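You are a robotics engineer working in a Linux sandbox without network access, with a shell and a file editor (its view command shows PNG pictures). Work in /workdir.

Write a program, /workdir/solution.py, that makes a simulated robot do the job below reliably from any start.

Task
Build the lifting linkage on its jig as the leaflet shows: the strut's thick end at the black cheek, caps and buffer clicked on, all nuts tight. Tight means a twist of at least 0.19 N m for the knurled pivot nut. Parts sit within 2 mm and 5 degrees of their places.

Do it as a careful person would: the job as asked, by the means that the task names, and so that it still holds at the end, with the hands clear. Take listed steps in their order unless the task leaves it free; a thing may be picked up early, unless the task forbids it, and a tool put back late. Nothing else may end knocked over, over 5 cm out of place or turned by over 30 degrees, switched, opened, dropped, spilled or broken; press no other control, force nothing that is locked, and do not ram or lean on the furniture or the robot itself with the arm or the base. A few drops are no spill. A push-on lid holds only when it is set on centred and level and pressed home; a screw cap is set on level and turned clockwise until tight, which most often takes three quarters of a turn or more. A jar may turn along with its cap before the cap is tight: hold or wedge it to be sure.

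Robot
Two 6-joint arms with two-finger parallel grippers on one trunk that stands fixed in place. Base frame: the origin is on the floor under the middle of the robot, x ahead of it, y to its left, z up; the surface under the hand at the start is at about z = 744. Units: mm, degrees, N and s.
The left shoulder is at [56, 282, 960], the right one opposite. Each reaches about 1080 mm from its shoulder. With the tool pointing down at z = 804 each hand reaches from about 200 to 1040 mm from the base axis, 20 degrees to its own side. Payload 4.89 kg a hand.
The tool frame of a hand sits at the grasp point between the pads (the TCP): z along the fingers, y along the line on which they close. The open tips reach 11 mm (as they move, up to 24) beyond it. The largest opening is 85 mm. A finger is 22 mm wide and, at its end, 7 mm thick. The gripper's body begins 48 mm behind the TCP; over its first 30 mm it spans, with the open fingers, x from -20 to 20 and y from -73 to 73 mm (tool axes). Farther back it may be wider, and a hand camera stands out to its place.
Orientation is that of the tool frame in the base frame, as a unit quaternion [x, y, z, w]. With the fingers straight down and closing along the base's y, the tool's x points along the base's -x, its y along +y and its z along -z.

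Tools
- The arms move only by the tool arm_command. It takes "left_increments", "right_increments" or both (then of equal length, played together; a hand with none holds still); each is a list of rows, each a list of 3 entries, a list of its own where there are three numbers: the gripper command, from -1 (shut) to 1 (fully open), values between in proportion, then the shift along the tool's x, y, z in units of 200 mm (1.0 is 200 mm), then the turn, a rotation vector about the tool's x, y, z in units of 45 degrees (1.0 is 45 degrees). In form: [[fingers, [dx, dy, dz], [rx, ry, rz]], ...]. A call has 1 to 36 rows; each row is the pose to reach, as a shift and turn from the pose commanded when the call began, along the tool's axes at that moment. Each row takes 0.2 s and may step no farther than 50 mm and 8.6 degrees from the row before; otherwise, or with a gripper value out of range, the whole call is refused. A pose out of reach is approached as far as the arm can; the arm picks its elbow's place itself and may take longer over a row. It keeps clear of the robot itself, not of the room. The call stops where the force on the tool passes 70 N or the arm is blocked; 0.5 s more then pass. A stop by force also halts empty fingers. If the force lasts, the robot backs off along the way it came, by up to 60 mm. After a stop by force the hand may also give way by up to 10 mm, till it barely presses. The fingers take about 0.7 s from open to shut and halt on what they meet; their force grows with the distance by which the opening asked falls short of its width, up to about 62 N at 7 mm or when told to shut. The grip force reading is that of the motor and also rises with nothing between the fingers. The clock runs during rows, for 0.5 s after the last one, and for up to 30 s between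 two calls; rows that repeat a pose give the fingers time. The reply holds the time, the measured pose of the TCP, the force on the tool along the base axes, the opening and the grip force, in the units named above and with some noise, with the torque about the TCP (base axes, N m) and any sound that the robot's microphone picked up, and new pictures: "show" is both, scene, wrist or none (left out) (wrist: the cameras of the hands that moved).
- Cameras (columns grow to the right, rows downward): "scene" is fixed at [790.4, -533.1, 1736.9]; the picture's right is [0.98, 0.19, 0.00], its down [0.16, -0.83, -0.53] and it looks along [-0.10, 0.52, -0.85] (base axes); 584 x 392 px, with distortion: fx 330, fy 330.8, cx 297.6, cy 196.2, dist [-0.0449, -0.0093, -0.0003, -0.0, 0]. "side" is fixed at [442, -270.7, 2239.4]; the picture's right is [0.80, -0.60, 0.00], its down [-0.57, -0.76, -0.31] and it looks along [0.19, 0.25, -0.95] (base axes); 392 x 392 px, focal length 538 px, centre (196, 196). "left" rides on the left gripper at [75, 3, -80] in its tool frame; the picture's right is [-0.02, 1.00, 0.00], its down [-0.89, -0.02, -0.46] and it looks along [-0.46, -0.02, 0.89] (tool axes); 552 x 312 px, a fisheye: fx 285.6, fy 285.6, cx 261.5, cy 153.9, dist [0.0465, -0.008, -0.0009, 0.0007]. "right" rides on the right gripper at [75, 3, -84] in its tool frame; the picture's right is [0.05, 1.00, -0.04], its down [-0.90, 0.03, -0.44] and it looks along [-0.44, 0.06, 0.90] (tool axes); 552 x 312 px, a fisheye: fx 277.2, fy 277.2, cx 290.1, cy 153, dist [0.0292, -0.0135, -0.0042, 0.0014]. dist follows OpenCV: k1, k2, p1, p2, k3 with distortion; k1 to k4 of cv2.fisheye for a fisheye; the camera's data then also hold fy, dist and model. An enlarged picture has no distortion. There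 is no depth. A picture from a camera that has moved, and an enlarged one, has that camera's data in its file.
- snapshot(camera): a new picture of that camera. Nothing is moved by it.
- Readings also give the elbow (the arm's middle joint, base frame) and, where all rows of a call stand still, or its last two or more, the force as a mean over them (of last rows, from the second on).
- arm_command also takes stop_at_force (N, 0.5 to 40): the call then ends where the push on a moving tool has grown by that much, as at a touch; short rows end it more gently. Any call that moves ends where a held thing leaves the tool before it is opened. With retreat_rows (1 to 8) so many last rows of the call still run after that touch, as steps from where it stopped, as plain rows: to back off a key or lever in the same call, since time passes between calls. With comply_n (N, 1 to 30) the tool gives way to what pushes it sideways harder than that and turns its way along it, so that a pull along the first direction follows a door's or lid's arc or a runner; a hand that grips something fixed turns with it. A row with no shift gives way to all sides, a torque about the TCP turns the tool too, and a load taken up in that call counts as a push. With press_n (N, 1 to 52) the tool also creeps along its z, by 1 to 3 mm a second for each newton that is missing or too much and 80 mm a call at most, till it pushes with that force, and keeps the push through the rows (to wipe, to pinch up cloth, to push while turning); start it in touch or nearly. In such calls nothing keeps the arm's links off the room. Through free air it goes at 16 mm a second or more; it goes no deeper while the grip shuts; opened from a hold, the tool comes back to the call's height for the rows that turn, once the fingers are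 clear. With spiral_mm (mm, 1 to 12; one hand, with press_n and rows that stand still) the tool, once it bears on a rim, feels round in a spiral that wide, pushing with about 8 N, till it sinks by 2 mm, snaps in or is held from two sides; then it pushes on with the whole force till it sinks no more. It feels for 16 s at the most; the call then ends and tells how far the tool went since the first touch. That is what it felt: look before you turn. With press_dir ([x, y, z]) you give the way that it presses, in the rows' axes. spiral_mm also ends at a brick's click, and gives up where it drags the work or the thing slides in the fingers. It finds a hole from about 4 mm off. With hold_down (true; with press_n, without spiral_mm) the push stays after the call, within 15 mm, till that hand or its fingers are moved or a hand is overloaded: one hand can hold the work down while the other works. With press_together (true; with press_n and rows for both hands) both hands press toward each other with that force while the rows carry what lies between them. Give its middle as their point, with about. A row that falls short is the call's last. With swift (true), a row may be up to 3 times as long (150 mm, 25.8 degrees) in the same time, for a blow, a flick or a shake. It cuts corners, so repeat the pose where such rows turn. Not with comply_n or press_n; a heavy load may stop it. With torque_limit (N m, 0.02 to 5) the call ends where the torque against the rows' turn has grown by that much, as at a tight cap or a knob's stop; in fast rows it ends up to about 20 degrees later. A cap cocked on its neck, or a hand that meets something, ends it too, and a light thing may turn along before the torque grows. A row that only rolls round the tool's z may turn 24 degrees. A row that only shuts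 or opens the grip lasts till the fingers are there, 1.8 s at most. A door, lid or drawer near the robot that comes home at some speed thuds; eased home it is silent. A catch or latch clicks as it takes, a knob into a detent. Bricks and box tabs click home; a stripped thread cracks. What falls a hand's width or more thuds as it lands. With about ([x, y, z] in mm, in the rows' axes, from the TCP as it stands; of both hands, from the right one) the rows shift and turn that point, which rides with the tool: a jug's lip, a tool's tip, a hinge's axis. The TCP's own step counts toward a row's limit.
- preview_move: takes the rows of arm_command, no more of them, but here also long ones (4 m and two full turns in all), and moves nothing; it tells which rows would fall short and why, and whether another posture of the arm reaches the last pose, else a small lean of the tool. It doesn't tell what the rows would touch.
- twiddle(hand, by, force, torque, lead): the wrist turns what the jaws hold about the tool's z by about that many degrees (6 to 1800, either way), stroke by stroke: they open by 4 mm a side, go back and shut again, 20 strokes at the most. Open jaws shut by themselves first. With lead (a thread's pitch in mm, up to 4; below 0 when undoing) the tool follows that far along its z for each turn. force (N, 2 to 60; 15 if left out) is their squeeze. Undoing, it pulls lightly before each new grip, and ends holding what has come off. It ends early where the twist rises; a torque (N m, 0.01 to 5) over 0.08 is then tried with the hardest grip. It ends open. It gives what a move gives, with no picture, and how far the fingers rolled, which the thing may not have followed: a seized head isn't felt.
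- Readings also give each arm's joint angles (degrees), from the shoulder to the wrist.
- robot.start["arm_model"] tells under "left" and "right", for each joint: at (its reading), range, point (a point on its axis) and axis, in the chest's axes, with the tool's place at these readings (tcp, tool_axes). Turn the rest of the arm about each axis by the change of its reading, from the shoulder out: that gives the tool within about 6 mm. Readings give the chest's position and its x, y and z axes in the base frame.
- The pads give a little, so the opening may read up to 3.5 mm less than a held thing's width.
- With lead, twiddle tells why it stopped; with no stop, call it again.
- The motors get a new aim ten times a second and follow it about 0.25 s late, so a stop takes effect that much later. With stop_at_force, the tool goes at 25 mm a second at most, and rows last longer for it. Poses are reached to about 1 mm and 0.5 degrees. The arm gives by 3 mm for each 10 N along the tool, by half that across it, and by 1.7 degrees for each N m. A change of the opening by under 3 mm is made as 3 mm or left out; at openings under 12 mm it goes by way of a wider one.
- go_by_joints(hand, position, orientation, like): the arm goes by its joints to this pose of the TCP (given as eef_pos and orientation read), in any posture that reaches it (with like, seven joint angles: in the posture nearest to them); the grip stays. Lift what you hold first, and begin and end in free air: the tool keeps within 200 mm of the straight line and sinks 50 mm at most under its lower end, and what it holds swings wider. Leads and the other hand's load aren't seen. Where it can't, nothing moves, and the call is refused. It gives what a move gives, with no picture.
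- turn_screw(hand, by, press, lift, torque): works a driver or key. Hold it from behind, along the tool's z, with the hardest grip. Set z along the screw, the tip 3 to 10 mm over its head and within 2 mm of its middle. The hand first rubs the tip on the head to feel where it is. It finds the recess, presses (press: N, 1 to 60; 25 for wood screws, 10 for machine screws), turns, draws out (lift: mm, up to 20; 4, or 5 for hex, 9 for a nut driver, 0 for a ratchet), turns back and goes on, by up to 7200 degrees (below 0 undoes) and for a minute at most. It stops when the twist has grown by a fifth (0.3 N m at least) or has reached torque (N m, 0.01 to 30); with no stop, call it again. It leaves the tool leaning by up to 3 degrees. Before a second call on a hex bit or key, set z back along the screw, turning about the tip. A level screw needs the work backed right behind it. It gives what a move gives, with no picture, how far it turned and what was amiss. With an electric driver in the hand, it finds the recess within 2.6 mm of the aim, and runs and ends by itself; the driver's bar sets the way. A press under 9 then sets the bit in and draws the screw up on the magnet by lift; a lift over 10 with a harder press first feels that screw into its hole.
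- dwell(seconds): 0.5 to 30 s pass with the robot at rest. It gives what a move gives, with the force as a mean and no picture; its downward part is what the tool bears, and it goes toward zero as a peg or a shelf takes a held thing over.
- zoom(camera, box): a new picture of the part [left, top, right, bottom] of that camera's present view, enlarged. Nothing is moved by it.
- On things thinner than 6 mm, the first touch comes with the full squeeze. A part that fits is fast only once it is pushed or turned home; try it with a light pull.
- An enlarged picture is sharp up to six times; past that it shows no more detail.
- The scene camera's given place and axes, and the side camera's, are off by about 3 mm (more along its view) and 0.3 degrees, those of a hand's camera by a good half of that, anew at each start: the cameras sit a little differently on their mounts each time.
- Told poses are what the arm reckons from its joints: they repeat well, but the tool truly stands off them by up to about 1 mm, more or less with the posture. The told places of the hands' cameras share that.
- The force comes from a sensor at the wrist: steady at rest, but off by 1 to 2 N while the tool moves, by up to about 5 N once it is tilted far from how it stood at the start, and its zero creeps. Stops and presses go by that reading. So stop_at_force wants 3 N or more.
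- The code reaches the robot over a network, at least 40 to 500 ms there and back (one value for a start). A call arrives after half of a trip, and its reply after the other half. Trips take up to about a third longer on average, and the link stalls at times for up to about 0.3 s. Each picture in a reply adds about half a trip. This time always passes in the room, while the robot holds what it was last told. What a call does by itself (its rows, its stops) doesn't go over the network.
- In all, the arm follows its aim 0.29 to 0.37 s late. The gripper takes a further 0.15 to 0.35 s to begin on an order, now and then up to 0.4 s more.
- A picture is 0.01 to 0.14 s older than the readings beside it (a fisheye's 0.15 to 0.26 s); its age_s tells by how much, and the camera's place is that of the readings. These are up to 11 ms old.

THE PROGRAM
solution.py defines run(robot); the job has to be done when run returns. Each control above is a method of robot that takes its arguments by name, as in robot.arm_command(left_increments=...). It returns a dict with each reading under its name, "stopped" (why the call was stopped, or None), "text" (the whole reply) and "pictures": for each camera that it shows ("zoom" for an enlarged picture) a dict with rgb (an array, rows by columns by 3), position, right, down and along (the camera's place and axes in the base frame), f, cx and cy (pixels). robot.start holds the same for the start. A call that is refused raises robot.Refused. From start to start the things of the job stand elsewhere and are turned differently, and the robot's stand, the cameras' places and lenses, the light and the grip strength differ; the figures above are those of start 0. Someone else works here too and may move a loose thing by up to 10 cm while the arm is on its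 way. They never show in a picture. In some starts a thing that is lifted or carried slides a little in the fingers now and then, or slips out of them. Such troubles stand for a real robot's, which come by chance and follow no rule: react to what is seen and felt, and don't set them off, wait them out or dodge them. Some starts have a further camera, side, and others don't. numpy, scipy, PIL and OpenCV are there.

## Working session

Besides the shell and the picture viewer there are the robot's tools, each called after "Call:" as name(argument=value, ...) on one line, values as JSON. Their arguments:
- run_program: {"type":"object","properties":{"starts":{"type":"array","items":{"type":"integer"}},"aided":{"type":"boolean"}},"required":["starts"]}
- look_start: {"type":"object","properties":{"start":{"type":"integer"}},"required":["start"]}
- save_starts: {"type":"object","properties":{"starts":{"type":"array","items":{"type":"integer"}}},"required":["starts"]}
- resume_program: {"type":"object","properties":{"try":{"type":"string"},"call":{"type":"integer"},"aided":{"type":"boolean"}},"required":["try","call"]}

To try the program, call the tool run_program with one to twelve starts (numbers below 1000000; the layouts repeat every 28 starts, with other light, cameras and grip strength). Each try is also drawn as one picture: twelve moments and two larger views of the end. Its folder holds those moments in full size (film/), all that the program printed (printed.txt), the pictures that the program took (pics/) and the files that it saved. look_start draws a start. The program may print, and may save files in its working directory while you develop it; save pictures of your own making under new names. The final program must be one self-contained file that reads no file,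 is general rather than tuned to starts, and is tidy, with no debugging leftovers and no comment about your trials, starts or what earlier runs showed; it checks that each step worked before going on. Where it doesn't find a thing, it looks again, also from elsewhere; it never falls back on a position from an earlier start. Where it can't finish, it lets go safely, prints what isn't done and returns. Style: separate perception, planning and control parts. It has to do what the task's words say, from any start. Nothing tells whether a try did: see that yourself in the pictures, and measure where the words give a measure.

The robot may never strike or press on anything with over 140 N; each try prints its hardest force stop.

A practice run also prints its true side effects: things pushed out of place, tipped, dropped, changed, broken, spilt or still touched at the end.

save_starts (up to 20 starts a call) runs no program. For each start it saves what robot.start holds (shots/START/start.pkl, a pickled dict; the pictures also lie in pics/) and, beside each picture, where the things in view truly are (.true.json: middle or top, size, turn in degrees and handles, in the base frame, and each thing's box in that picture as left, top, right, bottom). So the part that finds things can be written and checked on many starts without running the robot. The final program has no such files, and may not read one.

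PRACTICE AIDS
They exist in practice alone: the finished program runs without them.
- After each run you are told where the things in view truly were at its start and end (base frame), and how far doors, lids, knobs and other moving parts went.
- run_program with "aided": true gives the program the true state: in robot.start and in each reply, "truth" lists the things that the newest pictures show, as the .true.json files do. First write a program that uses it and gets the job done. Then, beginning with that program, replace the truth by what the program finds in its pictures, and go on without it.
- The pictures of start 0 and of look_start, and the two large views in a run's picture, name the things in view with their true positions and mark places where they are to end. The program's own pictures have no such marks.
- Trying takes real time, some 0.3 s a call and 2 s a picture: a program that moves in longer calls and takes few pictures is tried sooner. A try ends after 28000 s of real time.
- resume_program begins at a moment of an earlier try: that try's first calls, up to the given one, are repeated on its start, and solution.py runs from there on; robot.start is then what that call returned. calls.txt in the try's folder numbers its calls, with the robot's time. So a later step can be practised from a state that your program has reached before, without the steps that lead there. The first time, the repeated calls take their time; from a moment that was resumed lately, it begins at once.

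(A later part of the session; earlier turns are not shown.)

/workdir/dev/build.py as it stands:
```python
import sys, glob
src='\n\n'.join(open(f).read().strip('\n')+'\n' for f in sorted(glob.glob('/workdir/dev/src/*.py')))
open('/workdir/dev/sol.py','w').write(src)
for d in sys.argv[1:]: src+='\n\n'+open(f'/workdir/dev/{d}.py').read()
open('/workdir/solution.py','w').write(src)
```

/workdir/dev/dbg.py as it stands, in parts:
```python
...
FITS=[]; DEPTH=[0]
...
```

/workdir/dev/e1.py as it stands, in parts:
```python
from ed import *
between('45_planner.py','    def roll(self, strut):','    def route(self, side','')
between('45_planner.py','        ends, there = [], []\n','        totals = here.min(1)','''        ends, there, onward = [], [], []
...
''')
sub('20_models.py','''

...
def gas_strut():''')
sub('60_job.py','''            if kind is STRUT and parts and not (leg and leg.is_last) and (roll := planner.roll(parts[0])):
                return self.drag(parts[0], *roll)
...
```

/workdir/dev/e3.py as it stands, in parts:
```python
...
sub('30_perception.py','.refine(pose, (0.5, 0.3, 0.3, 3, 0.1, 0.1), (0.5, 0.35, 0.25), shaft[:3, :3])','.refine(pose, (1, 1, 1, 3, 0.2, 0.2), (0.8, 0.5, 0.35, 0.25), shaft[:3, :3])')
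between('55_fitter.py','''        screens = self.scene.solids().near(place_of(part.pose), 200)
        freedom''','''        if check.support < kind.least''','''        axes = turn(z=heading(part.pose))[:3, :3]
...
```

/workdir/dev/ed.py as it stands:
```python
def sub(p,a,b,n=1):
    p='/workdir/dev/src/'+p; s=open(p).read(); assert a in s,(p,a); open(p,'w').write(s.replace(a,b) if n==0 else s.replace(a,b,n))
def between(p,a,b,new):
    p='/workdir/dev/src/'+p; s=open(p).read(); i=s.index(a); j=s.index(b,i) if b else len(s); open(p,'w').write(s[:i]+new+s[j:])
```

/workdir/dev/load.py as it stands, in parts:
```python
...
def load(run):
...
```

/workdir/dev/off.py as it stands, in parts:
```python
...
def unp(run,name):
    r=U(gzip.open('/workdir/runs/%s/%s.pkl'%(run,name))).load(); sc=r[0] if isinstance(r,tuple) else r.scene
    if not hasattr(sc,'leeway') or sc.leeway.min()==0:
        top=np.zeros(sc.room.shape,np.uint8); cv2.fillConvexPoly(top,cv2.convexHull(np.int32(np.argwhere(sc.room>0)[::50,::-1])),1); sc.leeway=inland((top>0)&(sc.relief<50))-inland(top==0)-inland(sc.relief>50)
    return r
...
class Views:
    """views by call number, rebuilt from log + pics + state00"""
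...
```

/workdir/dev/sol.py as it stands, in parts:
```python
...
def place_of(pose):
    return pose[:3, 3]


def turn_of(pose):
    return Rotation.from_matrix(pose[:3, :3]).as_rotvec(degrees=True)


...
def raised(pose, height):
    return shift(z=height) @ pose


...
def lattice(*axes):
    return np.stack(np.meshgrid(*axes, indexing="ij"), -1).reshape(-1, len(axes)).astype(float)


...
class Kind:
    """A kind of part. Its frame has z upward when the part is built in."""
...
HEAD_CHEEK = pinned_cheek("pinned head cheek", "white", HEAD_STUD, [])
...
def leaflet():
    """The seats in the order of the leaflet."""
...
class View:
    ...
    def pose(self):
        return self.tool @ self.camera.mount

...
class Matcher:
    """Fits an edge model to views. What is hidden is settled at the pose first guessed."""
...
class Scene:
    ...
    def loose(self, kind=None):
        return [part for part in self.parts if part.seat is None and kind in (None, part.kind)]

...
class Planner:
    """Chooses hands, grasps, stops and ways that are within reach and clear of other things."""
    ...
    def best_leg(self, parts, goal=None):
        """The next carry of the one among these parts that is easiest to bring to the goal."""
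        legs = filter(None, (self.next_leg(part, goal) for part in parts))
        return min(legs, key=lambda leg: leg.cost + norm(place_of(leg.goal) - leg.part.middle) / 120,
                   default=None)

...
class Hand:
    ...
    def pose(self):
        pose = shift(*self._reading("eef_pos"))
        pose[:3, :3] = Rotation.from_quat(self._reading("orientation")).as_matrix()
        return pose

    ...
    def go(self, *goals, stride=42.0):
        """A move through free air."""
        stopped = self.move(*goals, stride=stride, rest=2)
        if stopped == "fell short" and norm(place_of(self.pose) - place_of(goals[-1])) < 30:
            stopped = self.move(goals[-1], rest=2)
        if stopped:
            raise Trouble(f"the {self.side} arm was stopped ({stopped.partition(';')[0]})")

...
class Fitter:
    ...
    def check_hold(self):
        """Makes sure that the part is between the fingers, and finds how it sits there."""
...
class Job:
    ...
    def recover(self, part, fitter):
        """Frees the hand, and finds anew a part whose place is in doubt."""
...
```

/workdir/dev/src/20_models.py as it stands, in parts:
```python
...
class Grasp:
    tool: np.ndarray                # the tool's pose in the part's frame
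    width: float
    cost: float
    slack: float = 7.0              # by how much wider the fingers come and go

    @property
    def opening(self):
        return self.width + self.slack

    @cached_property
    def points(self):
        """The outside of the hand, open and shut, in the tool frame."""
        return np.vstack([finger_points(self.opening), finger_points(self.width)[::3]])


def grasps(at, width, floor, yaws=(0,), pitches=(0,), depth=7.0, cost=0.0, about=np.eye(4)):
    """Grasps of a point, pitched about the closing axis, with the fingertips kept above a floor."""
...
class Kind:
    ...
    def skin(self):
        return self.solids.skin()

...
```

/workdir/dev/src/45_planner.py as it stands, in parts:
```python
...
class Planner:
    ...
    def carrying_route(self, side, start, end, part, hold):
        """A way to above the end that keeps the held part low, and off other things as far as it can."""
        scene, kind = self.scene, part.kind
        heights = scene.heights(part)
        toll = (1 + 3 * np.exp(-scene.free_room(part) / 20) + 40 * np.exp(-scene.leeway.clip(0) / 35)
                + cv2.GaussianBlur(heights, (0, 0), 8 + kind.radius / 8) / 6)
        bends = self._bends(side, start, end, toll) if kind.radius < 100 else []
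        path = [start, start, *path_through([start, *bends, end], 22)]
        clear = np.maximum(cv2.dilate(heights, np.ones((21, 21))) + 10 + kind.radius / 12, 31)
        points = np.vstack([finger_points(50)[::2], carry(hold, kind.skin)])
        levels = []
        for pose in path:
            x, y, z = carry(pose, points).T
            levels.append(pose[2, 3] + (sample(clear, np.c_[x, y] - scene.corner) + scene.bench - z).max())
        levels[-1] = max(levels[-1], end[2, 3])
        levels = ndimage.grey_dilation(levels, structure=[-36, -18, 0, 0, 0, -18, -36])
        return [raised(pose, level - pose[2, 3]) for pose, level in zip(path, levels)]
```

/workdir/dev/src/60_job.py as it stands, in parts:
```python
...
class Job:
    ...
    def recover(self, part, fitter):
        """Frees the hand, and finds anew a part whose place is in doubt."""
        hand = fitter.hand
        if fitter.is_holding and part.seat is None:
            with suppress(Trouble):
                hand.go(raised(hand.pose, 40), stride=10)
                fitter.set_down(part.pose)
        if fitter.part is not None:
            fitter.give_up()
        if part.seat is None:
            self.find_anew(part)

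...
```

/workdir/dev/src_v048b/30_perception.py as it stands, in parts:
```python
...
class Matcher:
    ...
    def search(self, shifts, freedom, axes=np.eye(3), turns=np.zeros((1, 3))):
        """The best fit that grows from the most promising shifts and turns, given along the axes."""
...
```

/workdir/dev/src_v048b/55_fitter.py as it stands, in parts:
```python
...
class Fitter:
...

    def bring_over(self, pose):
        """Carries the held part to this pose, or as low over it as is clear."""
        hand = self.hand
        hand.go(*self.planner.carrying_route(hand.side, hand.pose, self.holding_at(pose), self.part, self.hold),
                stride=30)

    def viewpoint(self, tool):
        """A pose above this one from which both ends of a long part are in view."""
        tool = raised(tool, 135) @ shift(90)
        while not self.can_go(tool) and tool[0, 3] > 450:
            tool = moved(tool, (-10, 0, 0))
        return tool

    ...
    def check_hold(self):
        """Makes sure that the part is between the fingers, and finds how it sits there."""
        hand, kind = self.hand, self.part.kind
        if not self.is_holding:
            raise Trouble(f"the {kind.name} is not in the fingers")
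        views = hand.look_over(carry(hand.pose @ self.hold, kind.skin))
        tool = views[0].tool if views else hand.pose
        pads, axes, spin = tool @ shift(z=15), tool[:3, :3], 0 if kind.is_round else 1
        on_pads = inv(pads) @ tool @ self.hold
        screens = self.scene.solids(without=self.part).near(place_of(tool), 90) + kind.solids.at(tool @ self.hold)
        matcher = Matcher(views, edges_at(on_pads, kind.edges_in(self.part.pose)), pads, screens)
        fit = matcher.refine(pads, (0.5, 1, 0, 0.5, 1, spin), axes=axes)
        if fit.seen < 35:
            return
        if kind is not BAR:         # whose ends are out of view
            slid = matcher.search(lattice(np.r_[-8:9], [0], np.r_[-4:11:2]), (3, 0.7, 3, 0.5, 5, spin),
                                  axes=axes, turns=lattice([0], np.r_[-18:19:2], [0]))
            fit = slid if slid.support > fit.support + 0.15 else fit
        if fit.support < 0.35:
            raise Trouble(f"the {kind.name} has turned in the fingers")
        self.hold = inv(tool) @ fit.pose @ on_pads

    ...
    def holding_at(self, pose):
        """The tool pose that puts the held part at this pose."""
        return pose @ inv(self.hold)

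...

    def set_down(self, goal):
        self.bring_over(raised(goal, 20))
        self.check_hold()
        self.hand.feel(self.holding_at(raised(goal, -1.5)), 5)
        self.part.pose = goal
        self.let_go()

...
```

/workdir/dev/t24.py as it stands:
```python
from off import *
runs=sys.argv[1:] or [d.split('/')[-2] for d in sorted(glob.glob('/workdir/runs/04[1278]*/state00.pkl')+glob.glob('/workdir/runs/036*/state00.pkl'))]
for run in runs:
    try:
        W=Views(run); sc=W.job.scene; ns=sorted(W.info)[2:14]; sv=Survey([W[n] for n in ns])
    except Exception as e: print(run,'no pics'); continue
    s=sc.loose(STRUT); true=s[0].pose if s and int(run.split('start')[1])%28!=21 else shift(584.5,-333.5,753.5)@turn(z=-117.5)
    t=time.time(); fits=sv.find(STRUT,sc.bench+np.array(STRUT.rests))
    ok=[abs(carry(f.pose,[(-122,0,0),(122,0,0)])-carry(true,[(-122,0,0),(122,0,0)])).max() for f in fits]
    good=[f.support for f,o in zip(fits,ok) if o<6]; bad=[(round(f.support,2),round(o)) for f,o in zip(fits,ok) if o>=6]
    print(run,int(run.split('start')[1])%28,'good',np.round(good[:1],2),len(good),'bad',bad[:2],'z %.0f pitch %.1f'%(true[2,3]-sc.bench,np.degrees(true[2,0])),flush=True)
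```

View /workdir/view/a.png

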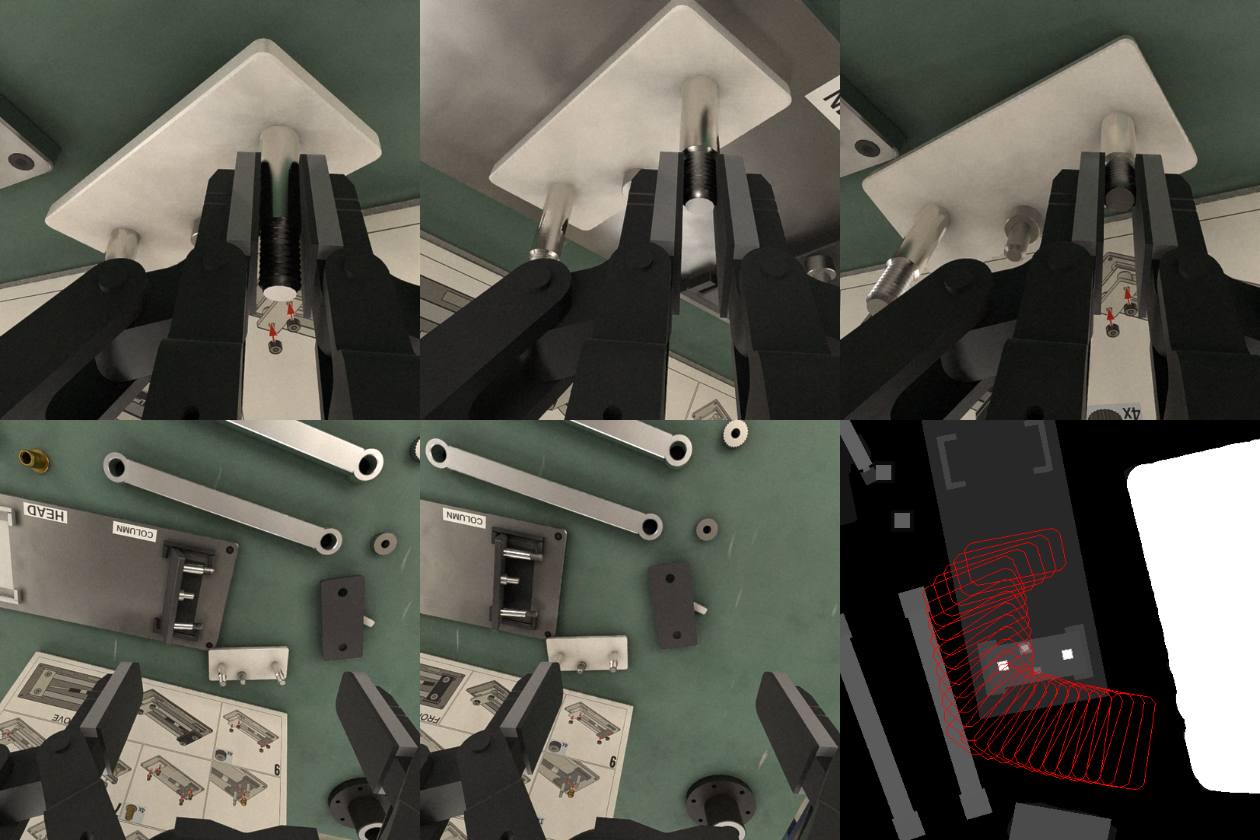

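```bash
cd /workdir/dev && cat > e2.py <<'EOF'
from ed import *
sub('20_models.py','''    @cached_property
    def tumbles(self):''','''    @cached_property
    def sag(self):
        """How far it may slide down between the fingers and still be held."""
        return max(10.0, self.skin[:, 2].max() / 2)

    @cached_property
    def tumbles(self):''')
sub('45_planner.py','np.ones((21, 21))) + 10 + kind.radius / 12, 31)','np.ones((21, 21))) + kind.sag + kind.radius / 12, 31)')
sub('55_fitter.py','''            slid = matcher.search(lattice(np.r_[-8:9], [0], np.r_[-4:11:2]), (3, 0.7, 3, 0.5, 5, spin),
                                  axes=axes, turns=lattice([0], np.r_[-18:19:2], [0]))
''','''            slid = matcher.search(lattice(np.r_[-8:9], [0], np.r_[-4:kind.sag + 1:2]), (3, 0.7, 3, 0.5, 5, spin),
                                  axes=axes, turns=lattice([0], np.r_[-18:19:2], [0]))
''')
between('55_fitter.py','    def bring_over(self, pose):','    def viewpoint(','''    def bring_over(self, pose, headroom=0.0):
        """Carries the held part to this pose, or as low over it as is clear."""
        hand = self.hand
        route = self.planner.carrying_route(hand.side, hand.pose, self.holding_at(pose), self.part, self.hold)
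        hand.go(*(raised(tool, headroom) for tool in route), stride=30)

''')
sub('55_fitter.py','''    def set_down(self, goal):
        self.bring_over(raised(goal, 20))
''','''    def set_down(self, goal, headroom=0.0):
        self.bring_over(raised(goal, 20), headroom)
''')
sub('60_job.py','fitter.set_down(part.pose)','fitter.set_down(part.pose, headroom=part.kind.sag + part.kind.radius / 8)')
EOF
python3 e2.py; sed -n '/^class Matcher/,$p' src/30_perception.py
```

```text
class Matcher:
    """Fits an edge model to views. What is hidden is settled at the pose first guessed."""

    def __init__(self, views, edges, guess, screens):
        self.guess = guess
        self.shown = []
        for view in views:
            points = view.edge_points(edges_at(guess, edges))
            clear = view.contains(points)
            clear[clear] = ~(screens + view.fingers).hide(points[clear], place_of(view.pose))
            if clear.sum() >= 12:
                self.shown.append((view, edges[clear], view.pixels_per_mm(points[clear].mean(0))))

    def scan(self, shifts, turns=np.zeros((1, 3)), blur=0.7):
        """How well the model matches for each turn and each shift of the guess."""
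        scores = np.zeros((len(turns), len(shifts)))
        for view, edges, scale in self.shown:
            wide = widened(view.edges, max(1.0, blur * scale))
            for score, turned in zip(scores, turns):
                some = edges_at(moved(self.guess, turned=turned), edges[::1 + len(edges) // 200])
                points = view.edge_points(some)
                wanted = doubled(view.edge_normals(points, some[:, 3:6]))
                score += (sample(wide, view.project(points + shifts[:, None])) * wanted).sum(2).clip(0).mean(1)
        return scores

    def refine(self, start, freedom, slacks=(1.2, 0.8, 0.5, 0.35, 0.25, 0.25), axes=np.eye(3)):
        """Draws the model on to the nearest edges, which are sought ever more narrowly.

        Freedom gives the spread that is expected along and about the three axes.
        """
        def posed(change):
            return moved(start, axes @ change[:3], axes @ change[3:])

        if not self.shown:
            return Fit(start)
        change, firmness = np.zeros(6), 1 / np.maximum(freedom, 1e-4) ** 2
        for slack in slacks:
            matrix, pull, weights = np.diag(firmness), -firmness * change, []
            poses = [posed(change + step) for step in np.vstack([np.zeros(6), 0.01 * np.eye(6)])]
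            for view, edges, scale in self.shown:
                edges = edges_at(poses[0], edges)
                points = view.edge_points(edges)
                normals = view.edge_normals(points, edges[:, 3:6])
                pixels = np.array([view.project(carry(p @ inv(poses[0]), points)) for p in poses])
                slopes = ((pixels[1:] - pixels[0]) * normals).sum(2) / 0.01
                spread = max(1.0, slack * scale)
                ways, weight = view.nearest_edges(pixels[0], normals, spread)
                matrix += (slopes * weight) @ slopes.T / (2 * spread) ** 2
                pull += (slopes * weight) @ ways / (2 * spread) ** 2
                weights.extend(weight)
            change = change + np.linalg.solve(matrix, pull)
        return Fit(posed(change), float(np.mean(weights)), len(weights))

    def search(self, shifts, freedom, axes=np.eye(3), turns=np.zeros((1, 3))):
        """The best fit that grows from the most promising shifts and turns, given along the axes."""
        shifts, turns = shifts @ axes.T, turns @ axes.T
        scores, fits = self.scan(shifts, turns), []
        for _ in range(3):
            row, column = np.unravel_index(scores.argmax(), scores.shape)
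            fits.append(self.refine(moved(self.guess, shifts[column], turns[row]), freedom, axes=axes))
            scores[row, norm(shifts - shifts[column], axis=1) < 1.5] = -1
        return max(fits, key=lambda fit: fit.support)


def identify(views, kind, guess, screens):
    """The best fit of a part that lies near this guess, whichever way it has fallen."""
    step, spin = (1.5, 0) if kind.is_round else (2.5, 4)

    def fitted(pose):
        for slacks in (step * np.array([1.2, 1, 0.8, 0.6, 0.5]), (0.7, 0.5, 0.35, 0.25, 0.25)):
            matcher = Matcher(views, kind.landmarks(pose), pose, screens + kind.solids.at(pose))
            fit = matcher.refine(pose, (4, 4, 4, 15, 15, spin), slacks, pose[:3, :3])
            pose = fit.pose
        return fit

    def merit(fit):
        return fit.support * fit.seen / (fit.seen + 40)

    shifts, starts = step * level_shifts(4, range(-6, 7, 2)), []
    for tumble in kind.tumbles:
        pose = guess @ tumble
        matcher = Matcher(views, kind.landmarks(pose), pose, kind.solids.at(pose))
        scores = matcher.scan(shifts, blur=0.6 * step)[0]
        starts.append(Fit(moved(pose, shifts[scores.argmax()]), scores.max()))
    best = max((fitted(start.pose) for start in best_first(starts)[:8]), key=merit)
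    for jolt in np.random.default_rng(0).normal(size=(10 if best.support > 0.3 else 0, 5)):
        wobble = turn(*jolt[3:] * 8 * np.minimum(1, 30 / np.ptp(kind.edges[:, 1::-1], axis=0)))
        best = max(best, fitted(best.pose @ shift(*kind.middle) @ wobble @ shift(*jolt[:3] - kind.middle)),
                   key=merit)
    return Fit(rolled_as_seen(views, best.pose, screens), best.support, best.seen) if kind is STRUT else best


def rolled_as_seen(views, shaft, screens):
    """The pose of a strut whose shaft lies so, turned about it as its eyes show."""
    fits = [Matcher(views, STRUT_EYES, pose, screens + STRUT.solids.at(pose))
            .refine(pose, (1, 1, 1, 3, 0.2, 0.2), (0.8, 0.5, 0.35, 0.25), shaft[:3, :3])
            for pose in (shaft @ turn(x=roll) for roll in STRUT.rolls)]
    return max([Fit(shaft), *fits], key=lambda fit: fit.support).pose


def colours_agree(views, kind, pose):
    for name, points in kind.colours:
        seen = np.vstack([view.colours(carry(pose, points)) for view in views])
        if not len(seen):
            return False
        colour, (wanted, least, most) = np.median(seen, axis=0), COLOURS[name]
        lit = np.multiply(wanted, np.clip(colour @ wanted / norm(wanted) ** 2, least, most))
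        if norm(colour - lit) > 0.04 + 0.07 * norm(lit) + 0.2 * np.ptp(lit):
            return False
    return True


def balance_white(camera, views, jig):
    """Takes the paper of the jig's labels as white."""
    labels = lattice(np.r_[-90:-33:2, 34:91:2], np.r_[-78:-65:2], [0])
    seen = np.vstack([view.colours(carry(jig, labels)) for view in views])
    camera.white = camera.white * np.percentile(seen, 75, axis=0)


def level_shifts(reach, heights=(0,)):
    steps = np.arange(-reach, reach + 0.1)
    return lattice(steps, steps, heights)


def calibrate(camera, views, jig, felt_height=None):
    """Corrects the camera's place on its hand from views of the jig; returns the jig's pose."""
    sightings = []
    for view in views:
        matcher = Matcher([view], JIG_MARKS, jig, JIG_GUIDES.at(jig))
        fit = matcher.search(level_shifts(10, (-4, 0, 4)), (5, 5, 5, 0.5, 0.5, 0.5))
        if fit.support > 0.45:
            marks = matcher.shown[0][1][::3, :3]
            sightings.append((view, marks, view.project(carry(fit.pose, marks)), matcher.shown[0][2]))
    if len(sightings) < 3:
        return None

    def unpack(x):
        return (camera.told_mount @ shift(*x[:3]) @ turn(*x[3:6]),
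                moved(jig, x[6:9], (0, 0, x[9])))

    def misses(x):
        mount, pose = unpack(x)
        errors = [((view.project(carry(pose, marks), view.tool @ mount) - pixels)
                   / (0.1 * scale * np.sqrt(len(marks)))).ravel()
                  for view, marks, pixels, scale in sightings]
        if felt_height is not None:
            errors.append([(pose[2, 3] - felt_height) / 0.1])
        return np.concatenate(errors + [x[:3] / 3, x[3:6] / 0.3])

    camera.mount, pose = unpack(least_squares(misses, np.zeros(10)).x)
    return pose
```

```bash
cd /workdir/dev && python3 build.py dbg short && cat > t30.py <<'EOF'
from off import *
W=Views('049_start77'); FITS=pickle.load(open(W.d+'/fits.pkl','rb'))
job=unp('049_start77','state01'); sc=job.scene; pl=job.planner
p=sc.loose(HEAD_CHEEK)[0]; leg=pl.best_leg([p],sc.jig@leaflet()[1].pose)
f=job.fitters['left']; f.part=p; f.grasp=leg.grasp; f.hold=inv(leg.grasp.tool)
class H: pass
ms=Matcher.search
def srch(s,*a,**k):
    t=time.time(); r=ms(s,*a,**k); A=k['axes']; print('search %.2f'%r.support,r.seen,((place_of(r.pose)-place_of(s.guess))@A).round(1),(turn_of(r.pose@inv(s.guess))@A).round(1),'%.1fs'%(time.time()-t)); return r
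Matcher.search=srch
for n,o in ((85,12),(87,12),(89,9.5),(89,9.5),(92,9.5),(92,9.5)):
    h=H(); h.opening=o; h.look_over=lambda pts:[W[n]]; f.hand=h
    try: f.check_hold()
    except Trouble as e: print(e)
    d=f.hold@leg.grasp.tool; print(n,place_of(d).round(1),turn_of(d).round(1))
EOF
python3 t30.py
```

```text
Traceback (most recent call last):
  File "/workdir/dev/t30.py", line 13, in <module>
    try: f.check_hold()
         ~~~~~~~~~~~~^^
  File "/workdir/dev/sol.py", line 1795, in check_hold
    views = hand.look_over(carry(hand.pose @ self.hold, kind.skin))
                                 ^^^^^^^^^
AttributeError: 'H' object has no attribute 'pose'
```

```bash
cd /workdir/dev && sed -i 's/h=H(); /h=H(); h.pose=W[n].tool; /' t30.py && python3 t30.py
```

```text
search 0.65 164 [-0.7  0.2  0.1] [-0.1  0.2  0.1] 0.1s
85 [-0.7  0.1  0. ] [-0.1  0.2  0. ]
search 0.64 164 [-0.1  0.   0.1] [0.1 0.1 0. ] 0.1s
87 [-0.7  0.2  0. ] [-0.1  0.2  0.1]
search 0.75 143 [ 6.9  0.1 22.2] [-0.3  0.1 -1.4] 0.1s
89 [ 6.1  0.2 22.2] [-0.4  0.3 -1.3]
search 0.73 193 [ 0.1  0.  -0.1] [-0.   0.  -0.1] 0.1s
89 [ 6.1  0.2 22.2] [-0.4  0.3 -1.4]
search 0.26 193 [-5.9  0.2  8.1] [  0.1 -14.   -0.3] 0.1s
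the pinned head cheek has turned in the fingers
92 [ 6.1  0.2 22.2] [-0.4  0.3 -1.4]
search 0.26 193 [-5.9  0.2  8.1] [  0.1 -14.   -0.3] 0.1s
the pinned head cheek has turned in the fingers
92 [ 6.1  0.2 22.2] [-0.4  0.3 -1.4]
```

```bash
cd /workdir/dev && python3 build.py dbg
python3 t24.py 2>&1 | cut -c1-130 | tail -40; du -sh ../runs; df -h /workdir | tail -1
```

```text
036_start34 6 good [0.84] 2 bad [(0.45, 178)] z 20 pitch 0.4
036_start47 19 good [0.82] 2 bad [(0.5, 268), (0.42, 173)] z 19 pitch -0.1
036_start56 0 good [0.82] 2 bad [(0.47, 449), (0.44, 135)] z 18 pitch 0.3
036_start57 1 good [0.7] 2 bad [(0.44, 154), (0.41, 126)] z 20 pitch -0.6
036_start58 2 good [0.88] 2 bad [(0.46, 269), (0.45, 271)] z 18 pitch -0.2
036_start59 3 good [0.84] 2 bad [] z 19 pitch -0.0
036_start61 5 good [0.74] 2 bad [(0.33, 80)] z 10 pitch 0.2
041_start57 1 good [0.68] 1 bad [(0.59, 8), (0.44, 126)] z 20 pitch -0.6
041_start60 4 good [0.83] 2 bad [(0.4, 510)] z 20 pitch 0.1
041_start62 6 good [0.85] 2 bad [(0.47, 173), (0.42, 167)] z 19 pitch 0.2
041_start63 7 good [0.79] 2 bad [] z 19 pitch -0.1
041_start64 8 good [0.73] 2 bad [(0.55, 285), (0.43, 216)] z 17 pitch 2.0
041_start65 9 good [0.82] 2 bad [(0.46, 135), (0.39, 521)] z 19 pitch -0.0
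041_start66 10 good [0.7] 2 bad [(0.43, 371)] z 14 pitch 0.6
042_start67 11 good [0.86] 2 bad [(0.47, 163), (0.39, 570)] z 19 pitch 0.1
042_start68 12 good [0.72] 2 bad [(0.58, 335), (0.55, 335)] z 10 pitch 0.6
042_start69 13 good [0.76] 2 bad [(0.51, 317), (0.43, 317)] z 10 pitch 0.1
042_start70 14 good [0.81] 2 bad [(0.47, 152), (0.46, 149)] z 19 pitch 0.1
042_start71 15 good [0.87] 2 bad [(0.43, 500)] z 18 pitch 0.1
042_start72 16 good [0.82] 2 bad [(0.41, 537), (0.35, 506)] z 19 pitch 0.1
042_start73 17 good [0.81] 2 bad [(0.41, 332)] z 13 pitch -0.1
047_start21 21 good [0.6] 2 bad [(0.42, 295), (0.35, 261)] z 15 pitch 0.0
047_start22 22 good [0.83] 2 bad [] z 18 pitch 0.2
048_start21 21 good [0.61] 2 bad [(0.43, 295), (0.35, 262)] z 15 pitch 0.0
048_start22 22 good [0.87] 2 bad [] z 19 pitch 0.2
048_start49 21 good [0.77] 1 bad [(0.79, 8), (0.62, 298)] z 15 pitch 0.0
048_start50 22 good [0.89] 2 bad [(0.39, 360)] z 19 pitch -0.3
048_start77 21 good [0.67] 2 bad [(0.47, 189), (0.43, 579)] z 14 pitch 0.0
048_start78 22 good [0.86] 2 bad [] z 19 pitch 0.1
15G	../runs
/dev/vda        252G   16G   66G  20% /
```

Call:
run_program(starts=[77,105,92,94,96,97,101])

```text
start 77: the program ran to its end; ended at 1419 s after 723 calls; force stops 0; side effects: none; picture: runs/050_start77/film.png
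truly, at the start (base frame, mm): pinned column cheek middle [924.0, -415.0, 767.0], turned -39.0 degrees; outer column cheek middle [883.0, 249.0, 755.0], turned -80.0 degrees; flanged bush middle [656.0, -230.0, 752.0], turned -127.0 degrees; flanged bush middle [680.0, -166.0, 752.0], turned -96.0 degrees; pinned head cheek middle [971.0, 128.0, 767.0], turned -172.0 degrees; outer head cheek middle [798.0, -548.0, 755.0], turned -46.0 degrees; flanged bush middle [723.0, -399.0, 752.0], turned -59.0 degrees; flanged bush middle [575.0, -113.0, 752.0], turned 105.0 degrees; gas strut middle [584.0, -334.0, 754.0], turned -117.0 degrees; linkage bar middle [642.0, 111.0, 750.0], turned -110.0 degrees; linkage bar middle [735.0, 77.0, 750.0], turned -106.0 degrees; eye cap middle [709.0, -332.0, 744.0], turned -106.0 degrees; knurled pivot nut middle [669.0, 309.0, 745.0], turned -83.0 degrees; knurled pivot nut middle [777.0, 287.0, 745.0], turned -54.0 degrees; eye cap middle [676.0, -327.0, 744.0], turned -105.0 degrees; knurled pivot nut middle [681.0, -614.0, 745.0], turned 43.0 degrees
truly, at the end (base frame, mm): pinned column cheek middle [851.0, 20.0, 777.0], turned -101.0 degrees; outer column cheek middle [851.0, 20.0, 786.0], turned -101.0 degrees; flanged bush middle [758.0, -247.0, 770.0], turned -123.0 degrees; flanged bush middle [892.0, 12.0, 770.0], turned -105.0 degrees; pinned head cheek middle [799.0, -255.0, 777.0], turned -101.0 degrees; outer head cheek middle [799.0, -255.0, 786.0], turned -101.0 degrees; flanged bush middle [841.0, -263.0, 770.0], turned -84.0 degrees; flanged bush middle [810.0, 28.0, 770.0], turned 79.0 degrees; gas strut middle [825.0, -117.0, 768.0], turned -96.0 degrees; linkage bar middle [784.0, -109.0, 771.0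], turned -101.0 degrees; linkage bar middle [867.0, -125.0, 771.0], turned -101.0 degrees; eye cap middle [812.0, -240.0, 777.0], turned -178.0 degrees; knurled pivot nut middle [810.0, 28.0, 796.0], turned -84.0 degrees; knurled pivot nut middle [892.0, 12.0, 796.0], turned -86.0 degrees; eye cap middle [838.0, 4.0, 777.0], turned 168.0 degrees; knurled pivot nut middle [758.0, -247.0, 796.0], turned 36.0 degrees
The knurled pivot nut on the rear column pin is tight: it took 0.40 N m.
Setback with the knurled pivot nut on the front column pin: the left arm was stopped (stopped in row 7 (left hand): the held thing left the tool).
The knurled pivot nut on the front column pin is tight: it took 0.36 N m.
Setback with the knurled pivot nut on the rear head pin: the right arm was stopped (stopped in row 13 (right hand): the held thing left the tool).
The knurled pivot nut on the rear head pin is tight: it took 0.35 N m.
The knurled pivot nut on the front head pin is tight: it took 0.50 N m.
The linkage is built.

start 105: the program ran to its end; ended at 1643 s after 778 calls; force stops 0; side effects: none; picture: runs/050_start105/film.png
truly, at the start (base frame, mm): pinned column cheek middle [923.0, -415.0, 767.0], turned -39.0 degrees; outer column cheek middle [883.0, 249.0, 755.0], turned -80.0 degrees; flanged bush middle [656.0, -230.0, 752.0], turned -127.0 degrees; flanged bush middle [680.0, -166.0, 752.0], turned -96.0 degrees; pinned head cheek middle [971.0, 128.0, 767.0], turned -173.0 degrees; outer head cheek middle [798.0, -549.0, 755.0], turned -46.0 degrees; flanged bush middle [723.0, -399.0, 752.0], turned -59.0 degrees; flanged bush middle [575.0, -113.0, 752.0], turned 105.0 degrees; gas strut middle [584.0, -334.0, 754.0], turned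 -117.0 degrees; linkage bar middle [642.0, 110.0, 750.0], turned -110.0 degrees; linkage bar middle [735.0, 77.0, 750.0], turned -106.0 degrees; eye cap middle [709.0, -332.0, 744.0], turned -106.0 degrees; knurled pivot nut middle [669.0, 309.0, 745.0], turned -83.0 degrees; knurled pivot nut middle [777.0, 286.0, 745.0], turned -54.0 degrees; eye cap middle [676.0, -327.0, 744.0], turned -105.0 degrees; knurled pivot nut middle [681.0, -614.0, 745.0], turned 43.0 degrees
truly, at the end (base frame, mm): pinned column cheek middle [851.0, 20.0, 777.0], turned -101.0 degrees; outer column cheek middle [851.0, 20.0, 786.0], turned -101.0 degrees; flanged bush middle [758.0, -247.0, 770.0], turned -122.0 degrees; flanged bush middle [892.0, 12.0, 770.0], turned -107.0 degrees; pinned head cheek middle [799.0, -256.0, 777.0], turned -101.0 degrees; outer head cheek middle [799.0, -255.0, 786.0], turned -101.0 degrees; flanged bush middle [840.0, -263.0, 770.0], turned -85.0 degrees; flanged bush middle [810.0, 28.0, 770.0], turned 72.0 degrees; gas strut middle [825.0, -118.0, 768.0], turned -96.0 degrees; linkage bar middle [784.0, -110.0, 771.0], turned -101.0 degrees; linkage bar middle [867.0, -126.0, 771.0], turned -101.0 degrees; eye cap middle [812.0, -240.0, 777.0], turned -177.0 degrees; knurled pivot nut middle [810.0, 28.0, 796.0], turned -93.0 degrees; knurled pivot nut middle [893.0, 12.0, 796.0], turned -88.0 degrees; eye cap middle [838.0, 4.0, 777.0], turned 168.0 degrees; knurled pivot nut middle [758.0, -248.0, 796.0], turned 34.0 degrees
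Setback with the linkage bar on the rear bushes: the linkage bar does not go right down.
The knurled pivot nut on the rear column pin is tight: it took 0.60 N m.
The knurled pivot nut on the front column pin is tight: it took 0.64 N m.
The knurled pivot nut on the rear head pin is tight: it took 0.71 N m.
The knurled pivot nut on the front head pin is tight: it took 0.48 N m.
The linkage is built.

start 92: the program ran to its end; ended at 1279 s after 692 calls; force stops 0; side effects: none; picture: runs/050_start92/film.png
truly, at the start (base frame, mm): pinned column cheek middle [830.0, 144.0, 759.0], turned -74.0 degrees; outer column cheek middle [758.0, -541.0, 748.0], turned -135.0 degrees; flanged bush middle [629.0, -526.0, 744.0], turned -21.0 degrees; flanged bush middle [693.0, -375.0, 744.0], turned -112.0 degrees; pinned head cheek middle [907.0, -383.0, 759.0], turned 50.0 degrees; outer head cheek middle [864.0, 225.0, 748.0], turned -10.0 degrees; flanged bush middle [657.0, -136.0, 744.0], turned 167.0 degrees; flanged bush middle [611.0, -400.0, 744.0], turned 76.0 degrees; gas strut middle [599.0, -222.0, 748.0], turned -32.0 degrees; linkage bar middle [590.0, 53.0, 742.0], turned -102.0 degrees; linkage bar middle [675.0, 72.0, 742.0], turned -95.0 degrees; eye cap middle [517.0, -471.0, 736.0], turned 44.0 degrees; knurled pivot nut middle [638.0, 293.0, 737.0], turned -146.0 degrees; knurled pivot nut middle [807.0, 358.0, 737.0], turned -60.0 degrees; eye cap middle [746.0, -377.0, 736.0], turned 19.0 degrees; knurled pivot nut middle [591.0, -327.0, 737.0], turned -111.0 degrees
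truly, at the end (base frame, mm): pinned column cheek middle [811.0, -14.0, 769.0], turned -103.0 degrees; outer column cheek middle [811.0, -14.0, 779.0], turned -103.0 degrees; flanged bush middle [707.0, -278.0, 762.0], turned -19.0 degrees; flanged bush middle [770.0, -4.0, 762.0], turned -171.0 degrees; pinned head cheek middle [748.0, -287.0, 769.0], turned -103.0 degrees; outer head cheek middle [748.0, -287.0, 779.0], turned -103.0 degrees; flanged bush middle [852.0, -24.0, 762.0], turned 170.0 degrees; flanged bush middle [789.0, -297.0, 762.0], turned 48.0 degrees; gas strut middle [780.0, -150.0, 760.0], turned -98.0 degrees; linkage bar middle [821.0, -160.0, 763.0], turned -103.0 degrees; linkage bar middle [739.0, -141.0, 763.0], turned -103.0 degrees; eye cap middle [762.0, -272.0, 769.0], turned 1.0 degrees; knurled pivot nut middle [770.0, -4.0, 789.0], turned -152.0 degrees; knurled pivot nut middle [707.0, -278.0, 789.0], turned -109.0 degrees; eye cap middle [797.0, -29.0, 769.0], turned -128.0 degrees; knurled pivot nut middle [852.0, -24.0, 789.0], turned -116.0 degrees
The knurled pivot nut on the rear column pin is tight: it took 0.40 N m.
The knurled pivot nut on the front column pin is tight: it took 0.32 N m.
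The knurled pivot nut on the rear head pin is tight: it took 0.52 N m.
The knurled pivot nut on the front head pin is tight: it took 0.36 N m.
The linkage is built.

start 94: the program ran to its end; ended at 1395 s after 639 calls; force stops 0; side effects: none; picture: runs/050_start94/film.png
truly, at the start (base frame, mm): pinned column cheek middle [907.0, -43.0, 776.0], turned 105.0 degrees; outer column cheek middle [971.0, -199.0, 763.0], turned -124.0 degrees; flanged bush middle [580.0, -65.0, 760.0], turned -161.0 degrees; flanged bush middle [665.0, 91.0, 760.0], turned -104.0 degrees; pinned head cheek middle [761.0, 468.0, 776.0], turned 70.0 degrees; outer head cheek middle [778.0, 609.0, 763.0], turned 131.0 degrees; flanged bush middle [668.0, -228.0, 760.0], turned 16.0 degrees; flanged bush middle [619.0, 155.0, 760.0], turned 178.0 degrees; gas strut middle [625.0, 5.0, 762.0], turned -156.0 degrees; linkage bar middle [544.0, 300.0, 759.0], turned -79.0 degrees; linkage bar middle [641.0, 360.0, 759.0], turned -98.0 degrees; eye cap middle [745.0, -45.0, 752.0], turned 38.0 degrees; knurled pivot nut middle [553.0, 642.0, 754.0], turned -88.0 degrees; knurled pivot nut middle [610.0, 618.0, 754.0], turned 177.0 degrees; eye cap middle [809.0, -10.0, 752.0], turned -178.0 degrees; knurled pivot nut middle [788.0, -119.0, 754.0], turned -76.0 degrees
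truly, at the end (base frame, mm): pinned column cheek middle [771.0, 344.0, 786.0], turned -80.0 degrees; outer column cheek middle [771.0, 345.0, 795.0], turned -80.0 degrees; flanged bush middle [861.0, 76.0, 778.0], turned -166.0 degrees; flanged bush middle [730.0, 337.0, 778.0], turned -109.0 degrees; pinned head cheek middle [820.0, 69.0, 786.0], turned -80.0 degrees; outer head cheek middle [820.0, 69.0, 795.0], turned 99.0 degrees; flanged bush middle [778.0, 62.0, 778.0], turned 10.0 degrees; flanged bush middle [812.0, 352.0, 778.0], turned 171.0 degrees; gas strut middle [796.0, 207.0, 777.0], turned -75.0 degrees; linkage bar middle [754.0, 200.0, 780.0], turned -80.0 degrees; linkage bar middle [837.0, 214.0, 780.0], turned 100.0 degrees; eye cap middle [764.0, 325.0, 786.0], turned -57.0 degrees; knurled pivot nut middle [730.0, 337.0, 805.0], turned -99.0 degrees; knurled pivot nut middle [813.0, 352.0, 805.0], turned -179.0 degrees; eye cap middle [826.0, 88.0, 786.0], turned -122.0 degrees; knurled pivot nut middle [861.0, 76.0, 805.0], turned -72.0 degrees
The knurled pivot nut on the rear column pin is tight: it took 0.42 N m.
The knurled pivot nut on the front column pin is tight: it took 0.34 N m.
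The knurled pivot nut on the rear head pin is tight: it took 0.32 N m.
The knurled pivot nut on the front head pin is tight: it took 0.32 N m.
The linkage is built.

start 96: the program ran to its end; ended at 1187 s after 586 calls; force stops 0; side effects: none; picture: runs/050_start96/film.png
truly, at the start (base frame, mm): pinned column cheek middle [752.0, 194.0, 767.0], turned -117.0 degrees; outer column cheek middle [771.0, 279.0, 755.0], turned 173.0 degrees; flanged bush middle [549.0, -161.0, 751.0], turned -13.0 degrees; flanged bush middle [514.0, -315.0, 751.0], turned 31.0 degrees; pinned head cheek middle [698.0, -366.0, 767.0], turned -89.0 degrees; outer head cheek middle [635.0, -503.0, 755.0], turned -3.0 degrees; flanged bush middle [883.0, -261.0, 751.0], turned -90.0 degrees; flanged bush middle [510.0, -226.0, 751.0], turned -66.0 degrees; gas strut middle [439.0, -223.0, 753.0], turned -87.0 degrees; linkage bar middle [543.0, 103.0, 750.0], turned -100.0 degrees; linkage bar middle [631.0, 165.0, 750.0], turned -104.0 degrees; eye cap middle [566.0, 342.0, 743.0], turned 110.0 degrees; knurled pivot nut middle [601.0, 384.0, 745.0], turned 132.0 degrees; knurled pivot nut middle [631.0, -296.0, 745.0], turned -65.0 degrees; eye cap middle [559.0, -317.0, 743.0], turned 175.0 degrees; knurled pivot nut middle [421.0, -406.0, 745.0], turned -177.0 degrees
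truly, at the end (base frame, mm): pinned column cheek middle [741.0, 50.0, 777.0], turned -100.0 degrees; outer column cheek middle [741.0, 50.0, 786.0], turned 80.0 degrees; flanged bush middle [783.0, 43.0, 769.0], turned -22.0 degrees; flanged bush middle [652.0, -219.0, 769.0], turned 36.0 degrees; pinned head cheek middle [694.0, -226.0, 777.0], turned -100.0 degrees; outer head cheek middle [694.0, -226.0, 786.0], turned -100.0 degrees; flanged bush middle [736.0, -233.0, 769.0], turned -115.0 degrees; flanged bush middle [700.0, 57.0, 769.0], turned -91.0 degrees; gas strut middle [717.0, -88.0, 768.0], turned -95.0 degrees; linkage bar middle [676.0, -80.0, 771.0], turned -100.0 degrees; linkage bar middle [760.0, -95.0, 771.0], turned -100.0 degrees; eye cap middle [728.0, 34.0, 777.0], turned 11.0 degrees; knurled pivot nut middle [782.0, 43.0, 796.0], turned 116.0 degrees; knurled pivot nut middle [652.0, -219.0, 796.0], turned -156.0 degrees; eye cap middle [707.0, -210.0, 777.0], turned 150.0 degrees; knurled pivot nut middle [735.0, -233.0, 796.0], turned 167.0 degrees
The knurled pivot nut on the rear column pin is tight: it took 0.38 N m.
The knurled pivot nut on the front column pin is tight: it took 0.42 N m.
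The knurled pivot nut on the rear head pin is tight: it took 0.45 N m.
The knurled pivot nut on the front head pin is tight: it took 0.35 N m.
The linkage is built.

start 97: the program ran to its end; ended at 1142 s after 627 calls; force stops 0; side effects: none; picture: runs/050_start97/film.png
truly, at the start (base frame, mm): pinned column cheek middle [830.0, 66.0, 766.0], turned 57.0 degrees; outer column cheek middle [888.0, 184.0, 754.0], turned 70.0 degrees; flanged bush middle [635.0, -202.0, 750.0], turned 83.0 degrees; flanged bush middle [638.0, -155.0, 750.0], turned 6.0 degrees; pinned head cheek middle [681.0, -486.0, 766.0], turned 83.0 degrees; outer head cheek middle [712.0, -600.0, 754.0], turned -139.0 degrees; flanged bush middle [557.0, -226.0, 750.0], turned -11.0 degrees; flanged bush middle [561.0, -535.0, 750.0], turned 38.0 degrees; gas strut middle [468.0, -250.0, 747.0], turned 76.0 degrees; linkage bar middle [592.0, 40.0, 749.0], turned -91.0 degrees; linkage bar middle [661.0, 31.0, 749.0], turned -96.0 degrees; eye cap middle [652.0, -664.0, 742.0], turned 126.0 degrees; knurled pivot nut middle [651.0, 270.0, 744.0], turned 171.0 degrees; knurled pivot nut middle [779.0, 259.0, 744.0], turned -111.0 degrees; eye cap middle [501.0, -483.0, 742.0], turned 29.0 degrees; knurled pivot nut middle [457.0, -616.0, 744.0], turned -111.0 degrees
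truly, at the end (base frame, mm): pinned column cheek middle [778.0, -69.0, 776.0], turned -103.0 degrees; outer column cheek middle [778.0, -69.0, 785.0], turned 77.0 degrees; flanged bush middle [820.0, -78.0, 768.0], turned 86.0 degrees; flanged bush middle [737.0, -60.0, 768.0], turned -67.0 degrees; pinned head cheek middle [718.0, -342.0, 776.0], turned -103.0 degrees; outer head cheek middle [718.0, -342.0, 785.0], turned -103.0 degrees; flanged bush middle [759.0, -351.0, 768.0], turned -39.0 degrees; flanged bush middle [677.0, -333.0, 768.0], turned 40.0 degrees; gas strut middle [748.0, -205.0, 767.0], turned -98.0 degrees; linkage bar middle [707.0, -197.0, 770.0], turned -102.0 degrees; linkage bar middle [790.0, -215.0, 770.0], turned -103.0 degrees; eye cap middle [732.0, -327.0, 776.0], turned 83.0 degrees; knurled pivot nut middle [677.0, -333.0, 795.0], turned 166.0 degrees; knurled pivot nut middle [737.0, -60.0, 795.0], turned -115.0 degrees; eye cap middle [765.0, -84.0, 775.0], turned -88.0 degrees; knurled pivot nut middle [759.0, -351.0, 795.0], turned -116.0 degrees
The knurled pivot nut on the rear column pin is tight: it took 0.40 N m.
The knurled pivot nut on the front column pin is tight: it took 0.37 N m.
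The knurled pivot nut on the rear head pin is tight: it took 0.38 N m.
The knurled pivot nut on the front head pin is tight: it took 0.41 N m.
The linkage is built.

start 101: the program ran to its end; ended at 1138 s after 620 calls; force stops 0; side effects: none; picture: runs/050_start101/film.png
truly, at the start (base frame, mm): pinned column cheek middle [897.0, -406.0, 774.0], turned -86.0 degrees; outer column cheek middle [721.0, 265.0, 763.0], turned -46.0 degrees; flanged bush middle [700.0, 118.0, 759.0], turned 106.0 degrees; flanged bush middle [788.0, -441.0, 759.0], turned 94.0 degrees; pinned head cheek middle [803.0, 165.0, 774.0], turned 91.0 degrees; outer head cheek middle [790.0, -532.0, 763.0], turned 48.0 degrees; flanged bush middle [474.0, -329.0, 759.0], turned 134.0 degrees; flanged bush middle [463.0, -387.0, 759.0], turned -61.0 degrees; gas strut middle [528.0, -276.0, 760.0], turned -100.0 degrees; linkage bar middle [529.0, 85.0, 757.0], turned 95.0 degrees; linkage bar middle [624.0, 5.0, 757.0], turned 94.0 degrees; eye cap middle [522.0, 306.0, 751.0], turned 45.0 degrees; knurled pivot nut middle [596.0, -328.0, 752.0], turned -68.0 degrees; knurled pivot nut middle [633.0, -298.0, 752.0], turned -162.0 degrees; eye cap middle [621.0, 355.0, 751.0], turned -97.0 degrees; knurled pivot nut middle [494.0, -525.0, 752.0], turned -32.0 degrees
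truly, at the end (base frame, mm): pinned column cheek middle [749.0, 23.0, 784.0], turned -93.0 degrees; outer column cheek middle [749.0, 23.0, 793.0], turned -93.0 degrees; flanged bush middle [791.0, 21.0, 777.0], turned 103.0 degrees; flanged bush middle [779.0, -259.0, 777.0], turned 46.0 degrees; pinned head cheek middle [737.0, -257.0, 784.0], turned -92.0 degrees; outer head cheek middle [737.0, -257.0, 793.0], turned 87.0 degrees; flanged bush middle [708.0, 25.0, 777.0], turned 102.0 degrees; flanged bush middle [695.0, -255.0, 777.0], turned -63.0 degrees; gas strut middle [743.0, -117.0, 775.0], turned -88.0 degrees; linkage bar middle [702.0, -115.0, 778.0], turned -93.0 degrees; linkage bar middle [785.0, -119.0, 778.0], turned -92.0 degrees; eye cap middle [738.0, 5.0, 784.0], turned -34.0 degrees; knurled pivot nut middle [791.0, 21.0, 803.0], turned -109.0 degrees; knurled pivot nut middle [779.0, -259.0, 803.0], turned -171.0 degrees; eye cap middle [748.0, -240.0, 784.0], turned -160.0 degrees; knurled pivot nut middle [695.0, -255.0, 803.0], turned -40.0 degrees
The knurled pivot nut on the rear column pin is tight: it took 0.35 N m.
The knurled pivot nut on the front column pin is tight: it took 0.34 N m.
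The knurled pivot nut on the rear head pin is tight: it took 0.33 N m.
The knurled pivot nut on the front head pin is tight: it took 0.32 N m.
The linkage is built.
```

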